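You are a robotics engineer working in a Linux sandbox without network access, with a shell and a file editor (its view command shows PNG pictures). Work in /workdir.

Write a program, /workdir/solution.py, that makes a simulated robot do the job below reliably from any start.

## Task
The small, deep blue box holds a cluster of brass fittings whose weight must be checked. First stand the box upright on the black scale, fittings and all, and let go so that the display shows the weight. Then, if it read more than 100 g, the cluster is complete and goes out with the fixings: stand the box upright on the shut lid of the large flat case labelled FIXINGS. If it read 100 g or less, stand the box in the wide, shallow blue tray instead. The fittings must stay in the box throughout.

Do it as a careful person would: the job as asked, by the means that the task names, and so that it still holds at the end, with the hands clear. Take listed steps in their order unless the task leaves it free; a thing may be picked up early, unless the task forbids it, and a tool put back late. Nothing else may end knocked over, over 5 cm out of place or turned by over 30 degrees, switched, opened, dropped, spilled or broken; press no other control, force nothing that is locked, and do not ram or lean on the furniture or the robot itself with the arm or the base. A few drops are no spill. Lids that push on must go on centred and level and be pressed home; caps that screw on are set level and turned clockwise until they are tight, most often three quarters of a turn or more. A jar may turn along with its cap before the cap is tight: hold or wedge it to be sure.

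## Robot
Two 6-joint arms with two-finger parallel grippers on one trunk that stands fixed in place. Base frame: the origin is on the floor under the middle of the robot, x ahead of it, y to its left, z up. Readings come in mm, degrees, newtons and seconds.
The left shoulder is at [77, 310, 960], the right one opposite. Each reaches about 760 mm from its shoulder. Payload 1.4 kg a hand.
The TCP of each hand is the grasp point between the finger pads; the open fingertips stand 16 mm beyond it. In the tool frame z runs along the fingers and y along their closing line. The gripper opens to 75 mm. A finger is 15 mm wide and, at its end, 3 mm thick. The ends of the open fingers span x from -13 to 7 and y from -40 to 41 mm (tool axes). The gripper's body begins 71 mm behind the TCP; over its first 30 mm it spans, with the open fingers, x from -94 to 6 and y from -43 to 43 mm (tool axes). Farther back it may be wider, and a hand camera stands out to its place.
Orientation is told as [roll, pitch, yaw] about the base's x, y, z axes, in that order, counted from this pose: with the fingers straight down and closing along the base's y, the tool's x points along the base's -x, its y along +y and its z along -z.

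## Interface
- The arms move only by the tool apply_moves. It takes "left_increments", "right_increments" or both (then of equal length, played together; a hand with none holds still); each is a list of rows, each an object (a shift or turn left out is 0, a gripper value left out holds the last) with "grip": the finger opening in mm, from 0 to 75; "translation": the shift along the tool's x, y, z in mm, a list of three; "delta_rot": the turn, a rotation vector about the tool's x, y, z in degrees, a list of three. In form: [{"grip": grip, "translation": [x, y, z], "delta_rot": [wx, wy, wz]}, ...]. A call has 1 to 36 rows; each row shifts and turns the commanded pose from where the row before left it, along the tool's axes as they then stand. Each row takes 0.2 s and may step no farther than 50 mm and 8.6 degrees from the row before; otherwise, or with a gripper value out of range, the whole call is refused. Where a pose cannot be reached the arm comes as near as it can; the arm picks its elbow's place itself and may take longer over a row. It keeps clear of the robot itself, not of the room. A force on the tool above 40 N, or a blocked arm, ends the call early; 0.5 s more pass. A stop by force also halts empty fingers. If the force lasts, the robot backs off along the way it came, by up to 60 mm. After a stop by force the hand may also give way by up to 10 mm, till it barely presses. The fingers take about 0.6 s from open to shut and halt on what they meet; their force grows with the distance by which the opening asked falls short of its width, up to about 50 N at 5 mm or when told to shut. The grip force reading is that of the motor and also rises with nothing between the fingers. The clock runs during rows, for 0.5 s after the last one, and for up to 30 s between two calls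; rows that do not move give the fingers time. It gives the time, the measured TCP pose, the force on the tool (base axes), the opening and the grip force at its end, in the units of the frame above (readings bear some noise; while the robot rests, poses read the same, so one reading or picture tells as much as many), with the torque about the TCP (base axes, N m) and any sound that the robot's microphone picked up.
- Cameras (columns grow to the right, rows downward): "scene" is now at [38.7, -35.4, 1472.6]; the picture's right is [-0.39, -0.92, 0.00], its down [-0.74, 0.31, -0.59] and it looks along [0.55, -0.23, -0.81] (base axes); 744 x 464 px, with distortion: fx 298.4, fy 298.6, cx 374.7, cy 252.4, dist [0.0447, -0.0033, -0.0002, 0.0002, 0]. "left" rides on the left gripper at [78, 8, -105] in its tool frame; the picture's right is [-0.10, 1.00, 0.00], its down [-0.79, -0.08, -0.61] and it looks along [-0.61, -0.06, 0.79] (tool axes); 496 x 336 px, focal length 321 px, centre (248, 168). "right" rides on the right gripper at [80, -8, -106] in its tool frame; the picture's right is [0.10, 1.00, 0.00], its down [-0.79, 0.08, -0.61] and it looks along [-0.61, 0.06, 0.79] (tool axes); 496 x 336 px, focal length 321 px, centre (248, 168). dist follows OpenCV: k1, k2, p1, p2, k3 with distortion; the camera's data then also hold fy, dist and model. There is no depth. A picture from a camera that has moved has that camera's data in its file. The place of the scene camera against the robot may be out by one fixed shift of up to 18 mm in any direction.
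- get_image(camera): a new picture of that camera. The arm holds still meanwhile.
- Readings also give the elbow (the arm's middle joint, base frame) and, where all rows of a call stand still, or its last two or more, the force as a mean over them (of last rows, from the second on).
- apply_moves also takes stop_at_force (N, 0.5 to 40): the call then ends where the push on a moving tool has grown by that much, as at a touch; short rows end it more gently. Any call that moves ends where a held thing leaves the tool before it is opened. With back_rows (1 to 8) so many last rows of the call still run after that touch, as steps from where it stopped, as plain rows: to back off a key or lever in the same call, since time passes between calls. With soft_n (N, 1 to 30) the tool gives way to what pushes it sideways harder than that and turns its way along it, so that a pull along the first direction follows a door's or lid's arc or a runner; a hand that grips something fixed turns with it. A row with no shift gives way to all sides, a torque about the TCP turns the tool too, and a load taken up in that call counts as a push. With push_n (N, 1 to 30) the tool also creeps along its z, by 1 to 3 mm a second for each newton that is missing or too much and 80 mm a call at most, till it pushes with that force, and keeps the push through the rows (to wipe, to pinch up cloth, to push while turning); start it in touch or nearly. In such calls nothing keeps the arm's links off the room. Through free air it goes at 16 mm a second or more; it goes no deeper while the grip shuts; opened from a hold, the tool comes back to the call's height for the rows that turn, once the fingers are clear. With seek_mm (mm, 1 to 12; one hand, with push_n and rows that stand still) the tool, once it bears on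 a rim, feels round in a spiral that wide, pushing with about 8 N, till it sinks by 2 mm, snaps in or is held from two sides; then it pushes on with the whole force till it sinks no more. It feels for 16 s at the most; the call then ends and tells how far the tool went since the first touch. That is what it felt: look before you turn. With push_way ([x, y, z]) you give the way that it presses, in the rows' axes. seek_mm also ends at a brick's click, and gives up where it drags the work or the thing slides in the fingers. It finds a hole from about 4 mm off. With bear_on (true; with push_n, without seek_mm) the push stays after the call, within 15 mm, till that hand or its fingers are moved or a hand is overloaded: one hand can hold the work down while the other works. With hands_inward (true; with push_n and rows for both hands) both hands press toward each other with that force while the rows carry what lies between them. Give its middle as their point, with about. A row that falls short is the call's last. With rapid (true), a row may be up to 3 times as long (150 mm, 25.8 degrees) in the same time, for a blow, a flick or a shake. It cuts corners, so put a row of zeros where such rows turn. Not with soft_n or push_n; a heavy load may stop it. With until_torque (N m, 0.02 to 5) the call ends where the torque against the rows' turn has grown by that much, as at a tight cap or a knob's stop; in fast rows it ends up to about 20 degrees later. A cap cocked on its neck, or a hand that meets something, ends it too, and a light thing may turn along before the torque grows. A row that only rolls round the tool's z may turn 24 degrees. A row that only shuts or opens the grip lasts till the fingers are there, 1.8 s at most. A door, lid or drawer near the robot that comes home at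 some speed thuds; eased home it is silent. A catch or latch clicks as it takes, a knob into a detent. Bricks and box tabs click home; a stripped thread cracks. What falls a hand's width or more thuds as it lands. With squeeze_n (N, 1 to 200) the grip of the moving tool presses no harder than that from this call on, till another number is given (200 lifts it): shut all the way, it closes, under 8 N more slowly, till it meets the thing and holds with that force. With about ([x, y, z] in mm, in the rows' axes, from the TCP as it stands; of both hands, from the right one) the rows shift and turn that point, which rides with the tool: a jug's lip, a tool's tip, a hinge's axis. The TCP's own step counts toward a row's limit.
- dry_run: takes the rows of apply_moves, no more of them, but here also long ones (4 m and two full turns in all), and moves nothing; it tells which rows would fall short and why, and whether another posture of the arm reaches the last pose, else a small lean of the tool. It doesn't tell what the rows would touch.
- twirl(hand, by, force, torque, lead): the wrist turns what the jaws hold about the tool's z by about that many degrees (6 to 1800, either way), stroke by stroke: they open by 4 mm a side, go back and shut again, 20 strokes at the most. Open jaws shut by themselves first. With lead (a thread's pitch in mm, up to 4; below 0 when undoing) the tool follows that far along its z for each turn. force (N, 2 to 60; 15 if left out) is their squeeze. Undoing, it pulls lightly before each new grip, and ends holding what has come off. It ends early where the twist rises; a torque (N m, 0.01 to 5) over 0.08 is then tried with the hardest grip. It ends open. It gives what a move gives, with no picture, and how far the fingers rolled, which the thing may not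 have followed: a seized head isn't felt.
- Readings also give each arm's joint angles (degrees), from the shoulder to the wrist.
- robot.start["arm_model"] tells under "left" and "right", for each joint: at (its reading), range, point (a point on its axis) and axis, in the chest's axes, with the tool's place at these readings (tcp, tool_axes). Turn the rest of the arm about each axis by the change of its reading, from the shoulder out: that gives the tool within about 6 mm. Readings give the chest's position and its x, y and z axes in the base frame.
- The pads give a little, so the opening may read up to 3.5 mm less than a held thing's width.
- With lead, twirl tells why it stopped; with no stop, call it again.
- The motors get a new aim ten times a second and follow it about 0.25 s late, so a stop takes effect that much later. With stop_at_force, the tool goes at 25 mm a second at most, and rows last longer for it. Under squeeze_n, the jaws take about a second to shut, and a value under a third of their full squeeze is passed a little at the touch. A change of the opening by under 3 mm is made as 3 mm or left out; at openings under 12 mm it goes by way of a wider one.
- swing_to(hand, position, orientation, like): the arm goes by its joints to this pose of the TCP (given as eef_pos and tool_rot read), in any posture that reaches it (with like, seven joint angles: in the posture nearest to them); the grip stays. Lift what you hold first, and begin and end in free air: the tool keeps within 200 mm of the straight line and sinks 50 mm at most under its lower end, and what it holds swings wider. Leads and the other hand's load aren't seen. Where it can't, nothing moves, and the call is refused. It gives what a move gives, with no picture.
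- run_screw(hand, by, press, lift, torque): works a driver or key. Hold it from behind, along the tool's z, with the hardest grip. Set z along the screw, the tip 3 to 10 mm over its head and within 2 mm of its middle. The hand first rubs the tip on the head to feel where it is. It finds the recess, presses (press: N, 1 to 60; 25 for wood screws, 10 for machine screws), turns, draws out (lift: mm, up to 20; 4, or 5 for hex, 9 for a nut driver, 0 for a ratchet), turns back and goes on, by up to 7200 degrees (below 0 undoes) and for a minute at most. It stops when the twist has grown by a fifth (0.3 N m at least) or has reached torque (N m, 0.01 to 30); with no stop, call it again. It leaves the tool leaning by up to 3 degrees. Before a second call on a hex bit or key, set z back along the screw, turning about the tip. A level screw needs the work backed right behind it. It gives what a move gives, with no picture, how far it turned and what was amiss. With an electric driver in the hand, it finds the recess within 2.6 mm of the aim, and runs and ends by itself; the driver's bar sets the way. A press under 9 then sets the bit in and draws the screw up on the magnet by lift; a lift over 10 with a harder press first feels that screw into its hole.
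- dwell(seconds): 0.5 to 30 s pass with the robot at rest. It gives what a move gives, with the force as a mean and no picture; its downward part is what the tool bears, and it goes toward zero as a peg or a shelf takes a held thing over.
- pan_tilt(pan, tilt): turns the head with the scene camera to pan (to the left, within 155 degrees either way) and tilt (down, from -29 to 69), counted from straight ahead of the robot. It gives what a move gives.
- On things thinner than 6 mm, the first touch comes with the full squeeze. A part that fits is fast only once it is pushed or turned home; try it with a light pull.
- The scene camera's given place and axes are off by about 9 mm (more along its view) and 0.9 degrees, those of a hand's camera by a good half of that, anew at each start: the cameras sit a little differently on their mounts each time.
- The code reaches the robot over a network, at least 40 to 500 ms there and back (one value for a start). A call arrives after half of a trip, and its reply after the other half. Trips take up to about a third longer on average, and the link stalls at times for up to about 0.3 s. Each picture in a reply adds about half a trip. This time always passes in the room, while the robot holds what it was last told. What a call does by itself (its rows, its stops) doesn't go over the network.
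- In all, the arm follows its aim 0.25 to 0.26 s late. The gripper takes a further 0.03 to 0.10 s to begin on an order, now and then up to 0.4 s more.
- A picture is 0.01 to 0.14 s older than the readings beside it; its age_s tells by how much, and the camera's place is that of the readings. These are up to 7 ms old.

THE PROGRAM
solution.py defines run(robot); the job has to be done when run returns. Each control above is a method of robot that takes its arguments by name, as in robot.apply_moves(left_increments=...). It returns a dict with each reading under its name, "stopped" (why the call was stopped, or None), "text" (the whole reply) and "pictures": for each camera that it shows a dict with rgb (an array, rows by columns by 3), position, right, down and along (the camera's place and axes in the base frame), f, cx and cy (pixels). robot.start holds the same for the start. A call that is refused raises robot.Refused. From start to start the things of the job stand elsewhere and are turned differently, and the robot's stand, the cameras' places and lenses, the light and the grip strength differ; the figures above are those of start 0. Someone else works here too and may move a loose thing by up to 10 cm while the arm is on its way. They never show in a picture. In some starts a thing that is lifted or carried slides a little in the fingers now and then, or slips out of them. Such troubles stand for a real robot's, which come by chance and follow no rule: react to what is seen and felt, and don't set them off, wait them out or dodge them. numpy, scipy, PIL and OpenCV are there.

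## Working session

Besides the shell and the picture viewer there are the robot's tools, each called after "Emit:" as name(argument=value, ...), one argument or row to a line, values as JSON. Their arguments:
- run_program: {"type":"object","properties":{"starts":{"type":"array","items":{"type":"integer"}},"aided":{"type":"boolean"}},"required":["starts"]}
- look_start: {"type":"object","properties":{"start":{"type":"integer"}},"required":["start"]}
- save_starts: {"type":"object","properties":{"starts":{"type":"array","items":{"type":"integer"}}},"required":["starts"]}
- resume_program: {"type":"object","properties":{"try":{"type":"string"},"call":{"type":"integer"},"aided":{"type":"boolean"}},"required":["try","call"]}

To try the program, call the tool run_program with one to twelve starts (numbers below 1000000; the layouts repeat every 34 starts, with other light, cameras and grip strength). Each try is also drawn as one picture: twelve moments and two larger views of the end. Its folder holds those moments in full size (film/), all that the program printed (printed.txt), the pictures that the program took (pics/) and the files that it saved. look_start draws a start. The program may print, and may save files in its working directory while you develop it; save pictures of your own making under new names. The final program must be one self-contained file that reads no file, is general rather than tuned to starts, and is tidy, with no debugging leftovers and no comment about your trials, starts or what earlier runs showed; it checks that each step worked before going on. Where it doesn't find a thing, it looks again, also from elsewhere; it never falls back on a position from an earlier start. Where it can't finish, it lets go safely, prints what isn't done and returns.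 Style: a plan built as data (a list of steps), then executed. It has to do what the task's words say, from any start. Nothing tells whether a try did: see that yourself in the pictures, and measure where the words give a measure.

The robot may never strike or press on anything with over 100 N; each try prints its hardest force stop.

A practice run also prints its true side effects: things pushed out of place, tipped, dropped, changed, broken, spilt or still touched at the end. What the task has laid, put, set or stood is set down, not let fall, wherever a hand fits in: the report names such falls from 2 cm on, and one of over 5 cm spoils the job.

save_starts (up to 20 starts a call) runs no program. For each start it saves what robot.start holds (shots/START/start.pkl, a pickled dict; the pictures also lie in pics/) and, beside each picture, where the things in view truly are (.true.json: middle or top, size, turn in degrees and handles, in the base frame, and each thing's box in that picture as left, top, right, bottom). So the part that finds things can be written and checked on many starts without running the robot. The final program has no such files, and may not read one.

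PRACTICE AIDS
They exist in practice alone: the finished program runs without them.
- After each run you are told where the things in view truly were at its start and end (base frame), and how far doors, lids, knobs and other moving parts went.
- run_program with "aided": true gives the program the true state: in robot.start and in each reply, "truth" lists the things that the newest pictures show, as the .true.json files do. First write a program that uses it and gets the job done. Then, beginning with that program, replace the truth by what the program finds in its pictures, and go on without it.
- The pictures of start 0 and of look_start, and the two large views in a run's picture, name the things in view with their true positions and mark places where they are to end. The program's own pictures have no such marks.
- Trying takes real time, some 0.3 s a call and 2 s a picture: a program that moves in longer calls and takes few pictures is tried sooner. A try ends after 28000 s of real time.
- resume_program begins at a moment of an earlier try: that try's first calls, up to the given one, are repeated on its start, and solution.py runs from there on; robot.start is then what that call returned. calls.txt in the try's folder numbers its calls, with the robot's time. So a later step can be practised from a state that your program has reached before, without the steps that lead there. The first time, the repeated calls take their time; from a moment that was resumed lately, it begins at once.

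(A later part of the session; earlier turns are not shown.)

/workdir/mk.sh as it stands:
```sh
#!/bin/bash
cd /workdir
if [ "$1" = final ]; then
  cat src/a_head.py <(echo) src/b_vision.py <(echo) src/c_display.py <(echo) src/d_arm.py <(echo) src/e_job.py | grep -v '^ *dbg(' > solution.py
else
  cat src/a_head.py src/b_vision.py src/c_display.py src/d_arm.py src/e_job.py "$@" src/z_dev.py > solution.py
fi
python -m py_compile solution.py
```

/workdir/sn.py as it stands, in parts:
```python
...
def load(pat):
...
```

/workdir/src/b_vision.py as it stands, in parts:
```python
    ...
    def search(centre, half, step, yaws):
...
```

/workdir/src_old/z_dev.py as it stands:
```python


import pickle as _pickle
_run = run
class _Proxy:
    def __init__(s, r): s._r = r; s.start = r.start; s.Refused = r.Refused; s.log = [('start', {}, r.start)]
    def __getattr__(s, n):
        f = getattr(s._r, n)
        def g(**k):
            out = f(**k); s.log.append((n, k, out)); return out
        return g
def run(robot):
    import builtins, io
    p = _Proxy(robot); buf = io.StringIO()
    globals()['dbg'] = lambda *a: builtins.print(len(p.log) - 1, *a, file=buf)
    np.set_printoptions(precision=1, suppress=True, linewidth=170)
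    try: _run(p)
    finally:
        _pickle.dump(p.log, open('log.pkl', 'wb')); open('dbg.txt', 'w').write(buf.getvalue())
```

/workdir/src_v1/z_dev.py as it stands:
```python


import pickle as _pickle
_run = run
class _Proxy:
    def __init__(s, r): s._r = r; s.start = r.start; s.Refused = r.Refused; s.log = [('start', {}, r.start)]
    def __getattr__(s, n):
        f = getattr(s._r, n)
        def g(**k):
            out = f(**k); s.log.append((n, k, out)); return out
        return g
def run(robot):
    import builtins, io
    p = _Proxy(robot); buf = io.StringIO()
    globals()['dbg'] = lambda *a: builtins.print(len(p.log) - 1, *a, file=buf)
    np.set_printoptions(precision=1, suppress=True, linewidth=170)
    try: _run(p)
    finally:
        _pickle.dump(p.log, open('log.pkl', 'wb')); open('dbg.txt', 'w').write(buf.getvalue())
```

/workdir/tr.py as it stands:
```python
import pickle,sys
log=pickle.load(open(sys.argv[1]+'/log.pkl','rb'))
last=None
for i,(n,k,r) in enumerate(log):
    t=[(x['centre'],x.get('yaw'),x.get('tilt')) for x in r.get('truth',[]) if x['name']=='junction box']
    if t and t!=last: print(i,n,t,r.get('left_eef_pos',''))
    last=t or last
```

Emit:
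run_program(
  starts=[21,25,26,27,29,30,32,33,34,35,36,37],
  aided=true,
)

```text
start 21: the program ran to its end; ended at 196 s after 133 calls; force stops 0; side effects: none; picture: runs/015_start21/film.png
truly, at the start (base frame, mm): junction box middle [480.0, 99.0, 770.0], turned 135.0 degrees; mixing scale middle [646.0, 184.0, 744.0], turned -37.0 degrees; organizer lid middle [539.0, -297.0, 799.0], turned to -0.0 degrees (shut 0.0, open 110.0); abrasive disc middle [272.0, -138.0, 766.0], turned 135.0 degrees; organizer latch middle [368.0, -227.0, 794.0], turned to -0.0 degrees (shut 0.0, open 70.0); abrasive disc carton middle [255.0, -163.0, 750.0], turned -135.0 degrees; masking tape roll middle [364.0, -46.0, 759.0], turned 135.0 degrees; brass elbow middle [460.0, 117.0, 746.0], turned 135.0 degrees; brass tee middle [492.0, 86.0, 746.0], turned 135.0 degrees; wire nut middle [407.0, -322.0, 751.0], turned -177.0 degrees; corner bracket middle [463.0, -265.0, 759.0], turned 149.0 degrees; driver bit middle [562.0, -166.0, 742.0], turned 135.0 degrees; screw organizer middle [539.0, -298.0, 766.0], turned -135.0 degrees; driver bit middle [604.0, -123.0, 742.0], turned 135.0 degrees; mixing scale tare button middle [638.0, 82.0, 754.0], slid to -0.0 (shut 0.0, open 2.0); wire nut middle [520.0, -435.0, 751.0], turned 140.0 degrees
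truly, at the end (base frame, mm): junction box middle [523.0, -281.0, 845.0], turned 127.0 degrees; mixing scale middle [646.0, 184.0, 744.0], turned -37.0 degrees; organizer lid middle [539.0, -297.0, 799.0], turned to -0.0 degrees (shut 0.0, open 110.0); wire nut middle [407.0, -322.0, 751.0], turned -177.0 degrees; wire nut middle [520.0, -435.0, 751.0], turned 140.0 degrees; organizer latch middle [368.0, -227.0, 794.0], turned to -0.0 degrees (shut 0.0, open 70.0)
truly, parts that move: organizer lid turns from 0 (shut) to 110 (open) degrees: -0 at the start, -0 to -0 on the way, -0 at the end; organizer latch turns from 0 (shut) to 70 (open) degrees: -0 at the start, -0 to -0 on the way, -0 at the end; mixing scale tare button slides from 0 (shut) to 2 (open) mm: -0 at the start, -0 to 0.1 on the way, -0 at the end
The scale reads 130 g.
Setback: the box has slid too far in the fingers.
Setback: the left arm was stopped: stopped in row 7 (left hand): the held thing left the tool; the commanded pose is now the measured one.
Done.

start 25: the program ran to its end; ended at 149 s after 93 calls; force stops 0; side effects: none; picture: runs/015_start25/film.png
truly, at the start (base frame, mm): junction box middle [480.0, 170.0, 770.0], turned 135.0 degrees; mixing scale middle [646.0, 238.0, 744.0], turned 135.0 degrees; organizer lid middle [539.0, -226.0, 799.0], turned to -0.0 degrees (shut 0.0, open 110.0); abrasive disc middle [272.0, -67.0, 766.0], turned 135.0 degrees; abrasive disc carton middle [255.0, -92.0, 750.0], turned -135.0 degrees; organizer latch middle [368.0, -156.0, 794.0], turned to -0.0 degrees (shut 0.0, open 70.0); masking tape roll middle [364.0, 25.0, 759.0], turned 135.0 degrees; wire nut middle [407.0, -251.0, 751.0], turned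 -177.0 degrees; corner bracket middle [506.0, -152.0, 759.0], turned 164.0 degrees; brass tee middle [492.0, 157.0, 746.0], turned 135.0 degrees; screw organizer middle [539.0, -228.0, 766.0], turned -135.0 degrees; brass elbow middle [460.0, 187.0, 746.0], turned 135.0 degrees; driver bit middle [604.0, -53.0, 742.0], turned 135.0 degrees; wire nut middle [520.0, -364.0, 751.0], turned 140.0 degrees
truly, at the end (base frame, mm): junction box middle [515.0, -220.0, 845.0], turned 132.0 degrees; mixing scale middle [646.0, 238.0, 744.0], turned 135.0 degrees; organizer lid middle [539.0, -226.0, 799.0], turned to -0.0 degrees (shut 0.0, open 110.0); wire nut middle [477.0, -407.0, 751.0], turned -179.0 degrees
truly, parts that move: organizer lid turns from 0 (shut) to 110 (open) degrees: -0 at the start, -0 to -0 on the way, -0 at the end; organizer latch turns from 0 (shut) to 70 (open) degrees: -0 at the start, -0 to -0 on the way, -0 at the end; mixing scale tare button slides from 0 (shut) to 2 (open) mm: -0 at the start, -0 to -0 on the way, -0 at the end
The scale reads 130 g.
Done.

start 26: the program ran to its end; ended at 118 s after 84 calls; force stops 0; side effects: none; picture: runs/015_start26/film.png
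truly, at the start (base frame, mm): junction box middle [516.0, 205.0, 770.0], turned 135.0 degrees; mixing scale middle [677.0, 248.0, 744.0], turned -131.0 degrees; organizer lid middle [575.0, -191.0, 799.0], turned to -0.0 degrees (shut 0.0, open 110.0); organizer latch middle [403.0, -121.0, 794.0], turned to -0.0 degrees (shut 0.0, open 70.0); abrasive disc middle [308.0, -32.0, 766.0], turned 135.0 degrees; abrasive disc carton middle [290.0, -57.0, 750.0], turned -135.0 degrees; masking tape roll middle [400.0, 60.0, 759.0], turned 135.0 degrees; wire nut middle [442.0, -216.0, 751.0], turned -177.0 degrees; corner bracket middle [499.0, -159.0, 759.0], turned 149.0 degrees; brass tee middle [527.0, 192.0, 746.0], turned 135.0 degrees; corner bracket middle [541.0, -117.0, 759.0], turned 164.0 degrees; mixing scale tare button middle [576.0, 262.0, 754.0], slid to -0.0 (shut 0.0, open 2.0); screw organizer middle [574.0, -192.0, 766.0], turned -135.0 degrees; wire nut middle [555.0, -329.0, 751.0], turned 140.0 degrees; driver bit middle [640.0, -17.0, 742.0], turned 135.0 degrees; corner bracket middle [612.0, -272.0, 759.0], turned 142.0 degrees
truly, at the end (base frame, mm): junction box middle [567.0, -162.0, 845.0], turned 138.0 degrees; mixing scale middle [677.0, 248.0, 744.0], turned -131.0 degrees; organizer lid middle [575.0, -191.0, 799.0], turned to -0.0 degrees (shut 0.0, open 110.0); wire nut middle [513.0, -371.0, 751.0], turned -179.0 degrees
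truly, parts that move: organizer lid turns from 0 (shut) to 110 (open) degrees: -0 at the start, -0 to -0 on the way, -0 at the end; organizer latch turns from 0 (shut) to 70 (open) degrees: -0 at the start, -0 to -0 on the way, -0 at the end; mixing scale tare button slides from 0 (shut) to 2 (open) mm: -0 at the start, -0 to -0 on the way, -0 at the end
The scale reads 130 g.
Done.

start 27: the program ran to its end; ended at 186 s after 138 calls; force stops 0; side effects: none; picture: runs/015_start27/film.png
truly, at the start (base frame, mm): junction box middle [480.0, 99.0, 770.0], turned 135.0 degrees; mixing scale middle [688.0, 148.0, 744.0], turned 33.0 degrees; organizer lid middle [539.0, -297.0, 799.0], turned to -0.0 degrees (shut 0.0, open 110.0); abrasive disc middle [272.0, -138.0, 766.0], turned 135.0 degrees; brass elbow middle [460.0, 117.0, 746.0], turned 135.0 degrees; abrasive disc carton middle [255.0, -163.0, 750.0], turned -135.0 degrees; masking tape roll middle [364.0, -46.0, 759.0], turned 135.0 degrees; organizer latch middle [368.0, -227.0, 794.0], turned to -0.0 degrees (shut 0.0, open 70.0); brass tee middle [492.0, 86.0, 746.0], turned 135.0 degrees; wire nut middle [407.0, -322.0, 751.0], turned -177.0 degrees; corner bracket middle [463.0, -265.0, 759.0], turned 149.0 degrees; corner bracket middle [506.0, -223.0, 759.0], turned 164.0 degrees; screw organizer middle [539.0, -298.0, 766.0], turned -135.0 degrees; driver bit middle [604.0, -123.0, 742.0], turned 135.0 degrees
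truly, at the end (base frame, mm): junction box middle [532.0, -268.0, 845.0], turned -177.0 degrees; mixing scale middle [688.0, 148.0, 744.0], turned 33.0 degrees; organizer lid middle [539.0, -297.0, 799.0], turned to -0.0 degrees (shut 0.0, open 110.0); wire nut middle [407.0, -322.0, 751.0], turned -177.0 degrees; organizer latch middle [368.0, -227.0, 794.0], turned to -0.0 degrees (shut 0.0, open 70.0); wire nut middle [520.0, -435.0, 751.0], turned 140.0 degrees
truly, parts that move: organizer lid turns from 0 (shut) to 110 (open) degrees: -0 at the start, -0 to -0 on the way, -0 at the end; organizer latch turns from 0 (shut) to 70 (open) degrees: -0 at the start, -0 to -0 on the way, -0 at the end; mixing scale tare button slides from 0 (shut) to 2 (open) mm: -0 at the start, -0 to -0 on the way, -0 at the end
The scale reads 130 g.
Done.

start 29: the program ran to its end; ended at 117 s after 91 calls; force stops 0; side effects: none; picture: runs/015_start29/film.png
truly, at the start (base frame, mm): junction box middle [480.0, 170.0, 770.0], turned 135.0 degrees; mixing scale middle [680.0, 217.0, 744.0], turned 137.0 degrees; organizer lid middle [539.0, -226.0, 799.0], turned to -0.0 degrees (shut 0.0, open 110.0); abrasive disc middle [272.0, -67.0, 766.0], turned 135.0 degrees; abrasive disc carton middle [255.0, -92.0, 750.0], turned -135.0 degrees; organizer latch middle [368.0, -156.0, 794.0], turned to -0.0 degrees (shut 0.0, open 70.0); masking tape roll middle [364.0, 25.0, 759.0], turned 135.0 degrees; wire nut middle [407.0, -251.0, 751.0], turned -177.0 degrees; corner bracket middle [506.0, -152.0, 759.0], turned 164.0 degrees; driver bit middle [562.0, -95.0, 742.0], turned 135.0 degrees; brass tee middle [492.0, 157.0, 746.0], turned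 135.0 degrees; screw organizer middle [539.0, -228.0, 766.0], turned -135.0 degrees; wire nut middle [520.0, -364.0, 751.0], turned 140.0 degrees
truly, at the end (base frame, mm): junction box middle [532.0, -214.0, 845.0], turned 133.0 degrees; mixing scale middle [680.0, 217.0, 744.0], turned 137.0 degrees; organizer lid middle [539.0, -226.0, 799.0], turned to -0.0 degrees (shut 0.0, open 110.0); wire nut middle [477.0, -407.0, 751.0], turned -179.0 degrees
truly, parts that move: organizer lid turns from 0 (shut) to 110 (open) degrees: -0 at the start, -0 to -0 on the way, -0 at the end; organizer latch turns from 0 (shut) to 70 (open) degrees: -0 at the start, -0 to -0 on the way, -0 at the end; mixing scale tare button slides from 0 (shut) to 2 (open) mm: -0 at the start, -0 to -0 on the way, -0 at the end
The scale reads 130 g.
Done.

start 30: the program ran to its end; ended at 165 s after 133 calls; force stops 0; side effects: none; picture: runs/015_start30/film.png
truly, at the start (base frame, mm): junction box middle [480.0, 99.0, 770.0], turned 135.0 degrees; mixing scale middle [675.0, 169.0, 744.0], turned 56.0 degrees; organizer lid middle [539.0, -297.0, 799.0], turned to -0.0 degrees (shut 0.0, open 110.0); abrasive disc middle [272.0, -138.0, 766.0], turned 135.0 degrees; organizer latch middle [368.0, -227.0, 794.0], turned to -0.0 degrees (shut 0.0, open 70.0); abrasive disc carton middle [255.0, -163.0, 750.0], turned -135.0 degrees; masking tape roll middle [364.0, -46.0, 759.0], turned 135.0 degrees; brass elbow middle [460.0, 117.0, 746.0], turned 135.0 degrees; brass tee middle [492.0, 86.0, 746.0], turned 135.0 degrees; corner bracket middle [463.0, -265.0, 759.0], turned 149.0 degrees; wire nut middle [407.0, -322.0, 751.0], turned -177.0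 degrees; corner bracket middle [506.0, -223.0, 759.0], turned 164.0 degrees; driver bit middle [562.0, -166.0, 742.0], turned 135.0 degrees; screw organizer middle [539.0, -298.0, 766.0], turned -135.0 degrees; driver bit middle [604.0, -123.0, 742.0], turned 135.0 degrees
truly, at the end (base frame, mm): junction box middle [531.0, -285.0, 845.0], turned -178.0 degrees; mixing scale middle [675.0, 169.0, 744.0], turned 56.0 degrees; organizer lid middle [539.0, -297.0, 799.0], turned to -0.0 degrees (shut 0.0, open 110.0); wire nut middle [407.0, -322.0, 751.0], turned -177.0 degrees; wire nut middle [520.0, -435.0, 751.0], turned 140.0 degrees; organizer latch middle [368.0, -227.0, 794.0], turned to -0.0 degrees (shut 0.0, open 70.0)
truly, parts that move: organizer lid turns from 0 (shut) to 110 (open) degrees: -0 at the start, -0 to -0 on the way, -0 at the end; organizer latch turns from 0 (shut) to 70 (open) degrees: -0 at the start, -0 to -0 on the way, -0 at the end; mixing scale tare button slides from 0 (shut) to 2 (open) mm: -0 at the start, -0 to -0 on the way, -0 at the end
The scale reads 130 g.
Done.

start 32: the program ran to its end; ended at 134 s after 92 calls; force stops 0; side effects: none; picture: runs/015_start32/film.png
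truly, at the start (base frame, mm): junction box middle [516.0, 135.0, 770.0], turned 135.0 degrees; mixing scale middle [668.0, 218.0, 744.0], turned -125.0 degrees; organizer lid middle [575.0, -261.0, 799.0], turned to -0.0 degrees (shut 0.0, open 110.0); abrasive disc middle [308.0, -103.0, 766.0], turned 135.0 degrees; organizer latch middle [403.0, -191.0, 794.0], turned to -0.0 degrees (shut 0.0, open 70.0); abrasive disc carton middle [290.0, -127.0, 750.0], turned -135.0 degrees; masking tape roll middle [400.0, -11.0, 759.0], turned 135.0 degrees; wire nut middle [442.0, -286.0, 751.0], turned -177.0 degrees; corner bracket middle [499.0, -230.0, 759.0], turned 149.0 degrees; corner bracket middle [541.0, -187.0, 759.0], turned 164.0 degrees; screw organizer middle [574.0, -263.0, 766.0], turned -135.0 degrees; driver bit middle [640.0, -88.0, 742.0], turned 135.0 degrees; brass tee middle [527.0, 121.0, 746.0], turned 135.0 degrees; wire nut middle [555.0, -400.0, 751.0], turned 140.0 degrees; corner bracket middle [612.0, -343.0, 759.0], turned 142.0 degrees
truly, at the end (base frame, mm): junction box middle [539.0, -235.0, 845.0], turned 133.0 degrees; mixing scale middle [668.0, 218.0, 744.0], turned -125.0 degrees; organizer lid middle [575.0, -261.0, 799.0], turned to -0.0 degrees (shut 0.0, open 110.0); wire nut middle [442.0, -286.0, 751.0], turned -177.0 degrees
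truly, parts that move: organizer lid turns from 0 (shut) to 110 (open) degrees: -0 at the start, -0 to -0 on the way, -0 at the end; organizer latch turns from 0 (shut) to 70 (open) degrees: -0 at the start, -0 to -0 on the way, -0 at the end; mixing scale tare button slides from 0 (shut) to 2 (open) mm: -0 at the start, -0 to -0 on the way, -0 at the end
The scale reads 130 g.
Done.

start 33: the program ran to its end; ended at 141 s after 94 calls; force stops 0; side effects: none; picture: runs/015_start33/film.png
truly, at the start (base frame, mm): junction box middle [516.0, 135.0, 770.0], turned 135.0 degrees; mixing scale middle [705.0, 196.0, 744.0], turned -42.0 degrees; organizer lid middle [575.0, -261.0, 799.0], turned to -0.0 degrees (shut 0.0, open 110.0); abrasive disc middle [308.0, -103.0, 766.0], turned 135.0 degrees; organizer latch middle [403.0, -191.0, 794.0], turned to -0.0 degrees (shut 0.0, open 70.0); abrasive disc carton middle [290.0, -127.0, 750.0], turned -135.0 degrees; masking tape roll middle [400.0, -11.0, 759.0], turned 135.0 degrees; brass elbow middle [495.0, 152.0, 746.0], turned 135.0 degrees; brass tee middle [527.0, 121.0, 746.0], turned 135.0 degrees; wire nut middle [442.0, -286.0, 751.0], turned -177.0 degrees; corner bracket middle [499.0, -230.0, 759.0], turned 149.0 degrees; corner bracket middle [541.0, -187.0, 759.0], turned 164.0 degrees; screw organizer middle [574.0, -263.0, 766.0], turned -135.0 degrees; driver bit middle [640.0, -88.0, 742.0], turned 135.0 degrees; mixing scale tare button middle [688.0, 95.0, 754.0], slid to -0.0 (shut 0.0, open 2.0); wire nut middle [555.0, -400.0, 751.0], turned 140.0 degrees
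truly, at the end (base frame, mm): junction box middle [551.0, -223.0, 845.0], turned 132.0 degrees; mixing scale middle [705.0, 196.0, 744.0], turned -42.0 degrees; organizer lid middle [575.0, -261.0, 799.0], turned to -0.0 degrees (shut 0.0, open 110.0); wire nut middle [513.0, -442.0, 751.0], turned -179.0 degrees; wire nut middle [442.0, -286.0, 751.0], turned -177.0 degrees
truly, parts that move: organizer lid turns from 0 (shut) to 110 (open) degrees: -0 at the start, -0 to -0 on the way, -0 at the end; organizer latch turns from 0 (shut) to 70 (open) degrees: -0 at the start, -0 to -0 on the way, -0 at the end; mixing scale tare button slides from 0 (shut) to 2 (open) mm: -0 at the start, -0 to -0 on the way, -0 at the end
The scale reads 130 g.
Done.

start 34: the program ran to its end; ended at 171 s after 134 calls; force stops 0; side effects: none; picture: runs/015_start34/film.png
truly, at the start (base frame, mm): junction box middle [480.0, 99.0, 770.0], turned 135.0 degrees; mixing scale middle [669.0, 151.0, 744.0], turned 120.0 degrees; organizer lid middle [539.0, -297.0, 799.0], turned to -0.0 degrees (shut 0.0, open 110.0); abrasive disc middle [272.0, -138.0, 766.0], turned 135.0 degrees; organizer latch middle [368.0, -227.0, 794.0], turned to -0.0 degrees (shut 0.0, open 70.0); masking tape roll middle [364.0, -46.0, 759.0], turned 135.0 degrees; abrasive disc carton middle [255.0, -163.0, 750.0], turned -135.0 degrees; brass elbow middle [460.0, 117.0, 746.0], turned 135.0 degrees; brass tee middle [492.0, 86.0, 746.0], turned 135.0 degrees; corner bracket middle [463.0, -265.0, 759.0], turned 149.0 degrees; wire nut middle [407.0, -322.0, 751.0], turned -177.0 degrees; driver bit middle [562.0, -166.0, 742.0], turned 135.0 degrees; screw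 organizer middle [539.0, -298.0, 766.0], turned -135.0 degrees; driver bit middle [604.0, -123.0, 742.0], turned 135.0 degrees; corner bracket middle [576.0, -378.0, 759.0], turned 142.0 degrees; wire nut middle [520.0, -435.0, 751.0], turned 140.0 degrees
truly, at the end (base frame, mm): junction box middle [525.0, -283.0, 845.0], turned -178.0 degrees; mixing scale middle [669.0, 151.0, 744.0], turned 120.0 degrees; organizer lid middle [539.0, -297.0, 799.0], turned to -0.0 degrees (shut 0.0, open 110.0); wire nut middle [407.0, -322.0, 751.0], turned -177.0 degrees; wire nut middle [520.0, -435.0, 751.0], turned 140.0 degrees; organizer latch middle [368.0, -227.0, 794.0], turned to -0.0 degrees (shut 0.0, open 70.0)
truly, parts that move: organizer lid turns from 0 (shut) to 110 (open) degrees: -0 at the start, -0 to -0 on the way, -0 at the end; organizer latch turns from 0 (shut) to 70 (open) degrees: -0 at the start, -0 to -0 on the way, -0 at the end; mixing scale tare button slides from 0 (shut) to 2 (open) mm: -0 at the start, -0 to -0 on the way, -0 at the end
The scale reads 130 g.
Done.

start 35: the program ran to its end; ended at 129 s after 90 calls; force stops 0; side effects: none; picture: runs/015_start35/film.png
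truly, at the start (base frame, mm): junction box middle [480.0, 170.0, 770.0], turned 135.0 degrees; mixing scale middle [602.0, 291.0, 744.0], turned 70.0 degrees; organizer lid middle [539.0, -226.0, 799.0], turned to -0.0 degrees (shut 0.0, open 110.0); abrasive disc middle [272.0, -67.0, 766.0], turned 135.0 degrees; abrasive disc carton middle [255.0, -92.0, 750.0], turned -135.0 degrees; organizer latch middle [368.0, -156.0, 794.0], turned to -0.0 degrees (shut 0.0, open 70.0); masking tape roll middle [364.0, 25.0, 759.0], turned 135.0 degrees; brass elbow middle [460.0, 187.0, 746.0], turned 135.0 degrees; brass tee middle [492.0, 157.0, 746.0], turned 135.0 degrees; wire nut middle [407.0, -251.0, 751.0], turned -177.0 degrees; corner bracket middle [463.0, -194.0, 759.0], turned 149.0 degrees; corner bracket middle [506.0, -152.0, 759.0], turned 164.0 degrees; screw organizer middle [539.0, -228.0, 766.0], turned -135.0 degrees; driver bit middle [604.0, -53.0, 742.0], turned 135.0 degrees
truly, at the end (base frame, mm): junction box middle [515.0, -210.0, 845.0], turned 132.0 degrees; mixing scale middle [602.0, 291.0, 744.0], turned 70.0 degrees; organizer lid middle [539.0, -226.0, 799.0], turned to -0.0 degrees (shut 0.0, open 110.0); wire nut middle [477.0, -407.0, 751.0], turned -179.0 degrees
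truly, parts that move: organizer lid turns from 0 (shut) to 110 (open) degrees: -0 at the start, -0 to -0 on the way, -0 at the end; organizer latch turns from 0 (shut) to 70 (open) degrees: -0 at the start, -0 to -0 on the way, -0 at the end; mixing scale tare button slides from 0 (shut) to 2 (open) mm: -0 at the start, -0 to -0 on the way, -0 at the end
The scale reads 130 g.
Done.

start 36: the program ran to its end; ended at 130 s after 90 calls; force stops 0; side effects: none; picture: runs/015_start36/film.png
truly, at the start (base frame, mm): junction box middle [480.0, 99.0, 770.0], turned 135.0 degrees; mixing scale middle [702.0, 152.0, 744.0], turned -132.0 degrees; organizer lid middle [539.0, -297.0, 799.0], turned to -0.0 degrees (shut 0.0, open 110.0); organizer latch middle [368.0, -227.0, 794.0], turned to -0.0 degrees (shut 0.0, open 70.0); abrasive disc middle [272.0, -138.0, 766.0], turned 135.0 degrees; abrasive disc carton middle [255.0, -163.0, 750.0], turned -135.0 degrees; masking tape roll middle [364.0, -46.0, 759.0], turned 135.0 degrees; wire nut middle [407.0, -322.0, 751.0], turned -177.0 degrees; corner bracket middle [463.0, -265.0, 759.0], turned 149.0 degrees; corner bracket middle [506.0, -223.0, 759.0], turned 164.0 degrees; screw organizer middle [539.0, -298.0, 766.0], turned -135.0 degrees; driver bit middle [562.0, -166.0, 742.0], turned 135.0 degrees; driver bit middle [604.0, -123.0, 742.0], turned 135.0 degrees; wire nut middle [520.0, -435.0, 751.0], turned 140.0 degrees; brass tee middle [492.0, 86.0, 746.0], turned 135.0 degrees; brass elbow middle [460.0, 117.0, 746.0], turned 135.0 degrees
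truly, at the end (base frame, mm): junction box middle [521.0, -259.0, 845.0], turned 129.0 degrees; mixing scale middle [702.0, 152.0, 744.0], turned -132.0 degrees; organizer lid middle [539.0, -297.0, 799.0], turned to -0.0 degrees (shut 0.0, open 110.0); wire nut middle [407.0, -322.0, 751.0], turned -177.0 degrees; wire nut middle [520.0, -435.0, 751.0], turned 140.0 degrees; organizer latch middle [368.0, -227.0, 794.0], turned to -0.0 degrees (shut 0.0, open 70.0)
truly, parts that move: organizer lid turns from 0 (shut) to 110 (open) degrees: -0 at the start, -0 to -0 on the way, -0 at the end; organizer latch turns from 0 (shut) to 70 (open) degrees: -0 at the start, -0 to -0 on the way, -0 at the end; mixing scale tare button slides from 0 (shut) to 2 (open) mm: -0 at the start, -0 to -0 on the way, -0 at the end
The scale reads 130 g.
Done.

start 37: the program ran to its end; ended at 151 s after 87 calls; force stops 0; side effects: none; picture: runs/015_start37/film.png
truly, at the start (base frame, mm): junction box middle [516.0, 135.0, 770.0], turned 135.0 degrees; mixing scale middle [665.0, 224.0, 744.0], turned -149.0 degrees; organizer lid middle [575.0, -261.0, 799.0], turned to -0.0 degrees (shut 0.0, open 110.0); abrasive disc middle [308.0, -103.0, 766.0], turned 135.0 degrees; organizer latch middle [403.0, -191.0, 794.0], turned to -0.0 degrees (shut 0.0, open 70.0); abrasive disc carton middle [290.0, -127.0, 750.0], turned -135.0 degrees; masking tape roll middle [400.0, -11.0, 759.0], turned 135.0 degrees; wire nut middle [442.0, -286.0, 751.0], turned -177.0 degrees; corner bracket middle [499.0, -230.0, 759.0], turned 149.0 degrees; brass elbow middle [495.0, 152.0, 746.0], turned 135.0 degrees; corner bracket middle [541.0, -187.0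, 759.0], turned 164.0 degrees; brass tee middle [527.0, 121.0, 746.0], turned 135.0 degrees; driver bit middle [597.0, -130.0, 742.0], turned 135.0 degrees; screw organizer middle [574.0, -263.0, 766.0], turned -135.0 degrees; mixing scale tare button middle [574.0, 269.0, 754.0], slid to -0.0 (shut 0.0, open 2.0); driver bit middle [640.0, -88.0, 742.0], turned 135.0 degrees
truly, at the end (base frame, mm): junction box middle [563.0, -228.0, 845.0], turned 132.0 degrees; mixing scale middle [665.0, 224.0, 744.0], turned -149.0 degrees; organizer lid middle [575.0, -261.0, 799.0], turned to -0.0 degrees (shut 0.0, open 110.0); wire nut middle [442.0, -286.0, 751.0], turned -177.0 degrees
truly, parts that move: organizer lid turns from 0 (shut) to 110 (open) degrees: -0 at the start, -0 to -0 on the way, -0 at the end; organizer latch turns from 0 (shut) to 70 (open) degrees: -0 at the start, -0 to -0 on the way, -0 at the end; mixing scale tare button slides from 0 (shut) to 2 (open) mm: -0 at the start, -0 to -0 on the way, -0 at the end
The scale reads 130 g.
Done.
```

```bash
cd /workdir && cat > summ.py <<'E'
import pickle,sys,glob,re,numpy as np
def loc(p,c,yaw):
    a=np.radians(yaw); d=np.array(p[:2])-c[:2]; return np.round([d[0]*np.cos(a)+d[1]*np.sin(a),-d[0]*np.sin(a)+d[1]*np.cos(a)]).astype(int)
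for f in sorted(glob.glob(f'runs/{sys.argv[1]}/dbg.txt'),key=lambda f:int(re.search(r'start(\d+)',f)[1])):
    d=open(f).read(); log=pickle.load(open(f[:-7]+'log.pkl','rb')); T={}; track=[]; moved=[]
    for i,(n,k,r) in enumerate(log):
        for x in r.get('truth',[]):
            if x['name'] in('mixing scale','organizer lid','masking tape roll') and x['name'] in T and np.linalg.norm(np.array(x['centre'])-T[x['name']]['centre'])>2: moved.append((i,x['name'],x['centre']))
            T[x['name']]=x
            if x['name']=='junction box': track.append((i,x['centre'],x['tilt']))
    fl=lambda p:[float(x) for x in re.findall(p,d)]
    txt=f"{f[5:-8]:14} cal {min(fl(r'calibrate .*] (.*)')):.2f} sh {min(fl(r'share (\S+)')):.2f} lk {min(fl(r'slide \S+ (\S+)')):.2f} sc {max(fl(r'\d scale (\S+)')):.2f} lid {max(fl(r'\d lid (\S+)')):.2f} reads {re.findall(r'read (\S+)',d)} short {d.count('FELL')} sb {d.count('SETBACK')}"
    if track:
        on=[c for i,c,t in track if c[2]==788 and t==0]
        txt+=f" scale@{on and loc(on[0],T['mixing scale']['centre'],T['mixing scale']['yaw'])} lid@{loc(track[-1][1],T['organizer lid']['centre'],-135)} maxtilt {max(t for _,_,t in track)}"
    print(txt.replace("'",""),moved or '')
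E
python summ.py '015*'; python - <<'E'
import pickle
log=pickle.load(open('/workdir/runs/015_start21/log.pkl','rb'))
for i,(n,k,r) in enumerate(log):
    t=[x for x in r.get('truth',[]) if 'tare' in x['name']]
    if t and abs(t[0]['now'])>0.01: print(i,t)
E
python tr.py runs/015_start21 | awk '$1>55 && $1<112' | cut -c1-110; grep "grasp\|SETB" runs/015_start21/dbg.txt | tail -9 | cut -c1-80
```

```text
015_start21    cal 0.81 sh 0.96 lk 0.84 sc 0.71 lid 0.94 reads [130, 130] short 0 sb 2 scale@[ 2 10] lid@[  0 -23] maxtilt 5 
015_start25    cal 0.85 sh 0.98 lk 0.83 sc 0.77 lid 0.97 reads [130, 130] short 0 sb 0 scale@[-3 21] lid@[ 13 -21] maxtilt 3 
015_start26    cal 0.88 sh 0.97 lk 0.78 sc 0.75 lid 0.96 reads [130, 130] short 0 sb 0 scale@[ 7 27] lid@[-15 -26] maxtilt 4 
015_start27    cal 0.81 sh 0.97 lk 0.70 sc 0.77 lid 0.95 reads [130, 130] short 0 sb 0 scale@[-3 27] lid@[-16 -25] maxtilt 4 
015_start29    cal 0.77 sh 0.98 lk 0.82 sc 0.80 lid 0.94 reads [130, 130] short 0 sb 0 scale@[ 5 31] lid@[ -4 -13] maxtilt 3 
015_start30    cal 0.81 sh 0.95 lk 0.70 sc 0.88 lid 0.95 reads [130, 130] short 0 sb 0 scale@[-11  25] lid@[ -3 -14] maxtilt 3 
015_start32    cal 0.82 sh 0.97 lk 0.87 sc 0.78 lid 0.95 reads [130, 130] short 0 sb 0 scale@[11 23] lid@[  7 -44] maxtilt 4 
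015_start33    cal 0.67 sh 0.96 lk 0.85 sc 0.74 lid 0.96 reads [130, 130] short 0 sb 0 scale@[-8 22] lid@[-10 -44] maxtilt 4 
015_start34    cal 0.78 sh 0.92 lk 0.66 sc 0.83 lid 0.97 reads [130, 130] short 0 sb 0 scale@[-4 16] lid@[  0 -20] maxtilt 4 
015_start35    cal 0.82 sh 0.89 lk 0.82 sc 0.82 lid 0.94 reads [130, 130] short 0 sb 0 scale@[-1 17] lid@[  6 -28] maxtilt 3 
015_start36    cal 0.81 sh 0.97 lk 0.84 sc 0.72 lid 0.96 reads [130, 130] short 0 sb 0 scale@[14 21] lid@[-14 -40] maxtilt 4 
015_start37    cal 0.85 sh 0.94 lk 0.80 sc 0.79 lid 0.97 reads [130, 130] short 0 sb 0 scale@[ 8 25] lid@[-15 -32] maxtilt 5 
94 [{'name': 'mixing scale tare button', 'centre': [638.0, 82.0, 754.0], 'handles': [[638.0, 82.0, 755.0]], 'moves': 'slides', 'axis': [0.0, 0.0, -1.0], 'now': 0.1, 'shut_open': [0.0, 2.0]}]
95 [{'name': 'mixing scale tare button', 'centre': [638.0, 82.0, 754.0], 'handles': [[638.0, 82.0, 755.0]], 'moves': 'slides', 'axis': [0.0, 0.0, -1.0], 'now': 0.1, 'shut_open': [0.0, 2.0]}]
96 [{'name': 'mixing scale tare button', 'centre': [638.0, 82.0, 754.0], 'handles': [[638.0, 82.0, 755.0]], 'moves': 'slides', 'axis': [0.0, 0.0, -1.0], 'now': 0.1, 'shut_open': [0.0, 2.0]}]
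100 [{'name': 'mixing scale tare button', 'centre': [638.0, 82.0, 754.0], 'handles': [[638.0, 82.0, 755.0]], 'moves': 'slides', 'axis': [0.0, 0.0, -1.0], 'now': 0.1, 'shut_open': [0.0, 2.0]}]
101 [{'name': 'mixing scale tare button', 'centre': [638.0, 82.0, 754.0], 'handles': [[638.0, 82.0, 755.0]], 'moves': 'slides', 'axis': [0.0, 0.0, -1.0], 'now': 0.1, 'shut_open': [0.0, 2.0]}]
63 apply_moves [([654.0, 190.0, 788.0], 168.0, 0)] [636.2, 194.4, 812.0]
64 apply_moves [([644.0, 193.0, 788.0], 167.0, 0)] [631.0, 194.5, 846.1]
68 apply_moves [([645.0, 192.0, 789.0], 167.0, 0)] [631.4, 194.3, 846.3]
69 apply_moves [([645.0, 192.0, 789.0], 167.0, 1)] [632.2, 194.2, 845.7]
70 apply_moves [([648.0, 192.0, 789.0], 167.0, 1)] [634.0, 194.0, 845.9]
72 apply_moves [([649.0, 192.0, 788.0], 167.0, 0)] [634.0, 193.8, 846.0]
89 apply_moves [([648.0, 191.0, 788.0], 167.0, 0)] [632.3, 194.1, 814.7]
90 apply_moves [([639.0, 193.0, 811.0], 167.0, 3)] [624.3, 194.6, 840.1]
91 apply_moves [([645.0, 192.0, 820.0], 167.0, 1)] [630.1, 194.4, 848.3]
94 apply_moves [([613.0, 117.0, 789.0], 157.0, 2)] [596.8, 63.8, 909.2]
111 apply_moves [([615.0, 119.0, 790.0], 157.0, 2)] [597.2, 122.3, 814.1]
66 SETBACK the box has slid too far in the fingers
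76 grasp (0, -30) left 63 12 53 91
79 STEP choose_grasp
79 grasp (0, -30) left 63 12 46 85
94 SETBACK the left arm was stopped: stopped in row 7 (left hand): the held thin
99 grasp (0, -30) left 63 12 53 91
102 STEP choose_grasp
102 grasp (0, -30) left 60 12 39 82
102 grasp (0, -30) left 63 12 46 81
```

```bash
cd /workdir && python - <<'E'
import pickle,glob,numpy as np
n=0
for f in sorted(glob.glob('runs/*/log.pkl')):
    log=pickle.load(open(f,'rb')); T={}; out=[]; gripped=False
    for i,(nm,k,r) in enumerate(log):
        if any(abs(r.get(s+'_grip_width',75)-58)<4 for s in ('left','right')): gripped=True
        for x in r.get('truth',[]):
            name=x['name']
            if name in ('wire nut','corner bracket','driver bit') or 'brass' in name or (name=='junction box' and gripped): continue
            if name in T and np.linalg.norm(np.array(x['centre'])-T[name])>5: out.append((i,name,T[name].tolist(),x['centre']))
            T[name]=np.array(x['centre'])
    n+=1
    if out: print(f,out[:3])
print(n)
E
./mk.sh final; cp solution.py solution_v2_final.py; python -m pyflakes solution.py 2>&1 | head; awk 'length>120' solution.py | wc -l; cp -r src src_v2
```

```text
python3.13: No module named pyflakes
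7Traceback (most recent call last):
  File "<stdin>", line 6, in <module>
  File "<stdin>", line 6, in <genexpr>
AttributeError: 'str' object has no attribute 'get'
```

```bash
cd /workdir && cat > moved.py <<'E'
import pickle,glob,numpy as np,sys
n=0
for f in sorted(glob.glob(f'runs/{sys.argv[1]}/log.pkl')):
    log=pickle.load(open(f,'rb')); T={}; out=[]; gripped=False
    for i,(nm,k,r) in enumerate(log):
        if not isinstance(r,dict): continue
        if any(abs(r.get(s+'_grip_width',75)-58)<4 for s in ('left','right')): gripped=True
        for x in r.get('truth',[]):
            name=x['name']
            if name in ('wire nut','corner bracket','driver bit') or 'brass' in name or (name=='junction box' and gripped): continue
            if name in T and np.linalg.norm(np.array(x['centre'])-T[name])>5: out.append((i,name,T[name].tolist(),x['centre']))
            T[name]=np.array(x['centre'])
    n+=1
    if out: print(f,out[:3])
print(n)
E
python moved.py '*'
```

```text
Traceback (most recent call last):
  File "/workdir/moved.py", line 5, in <module>
    for i,(nm,k,r) in enumerate(log):
          ^^^^^^^^
ValueError: too many values to unpack (expected 3)
```

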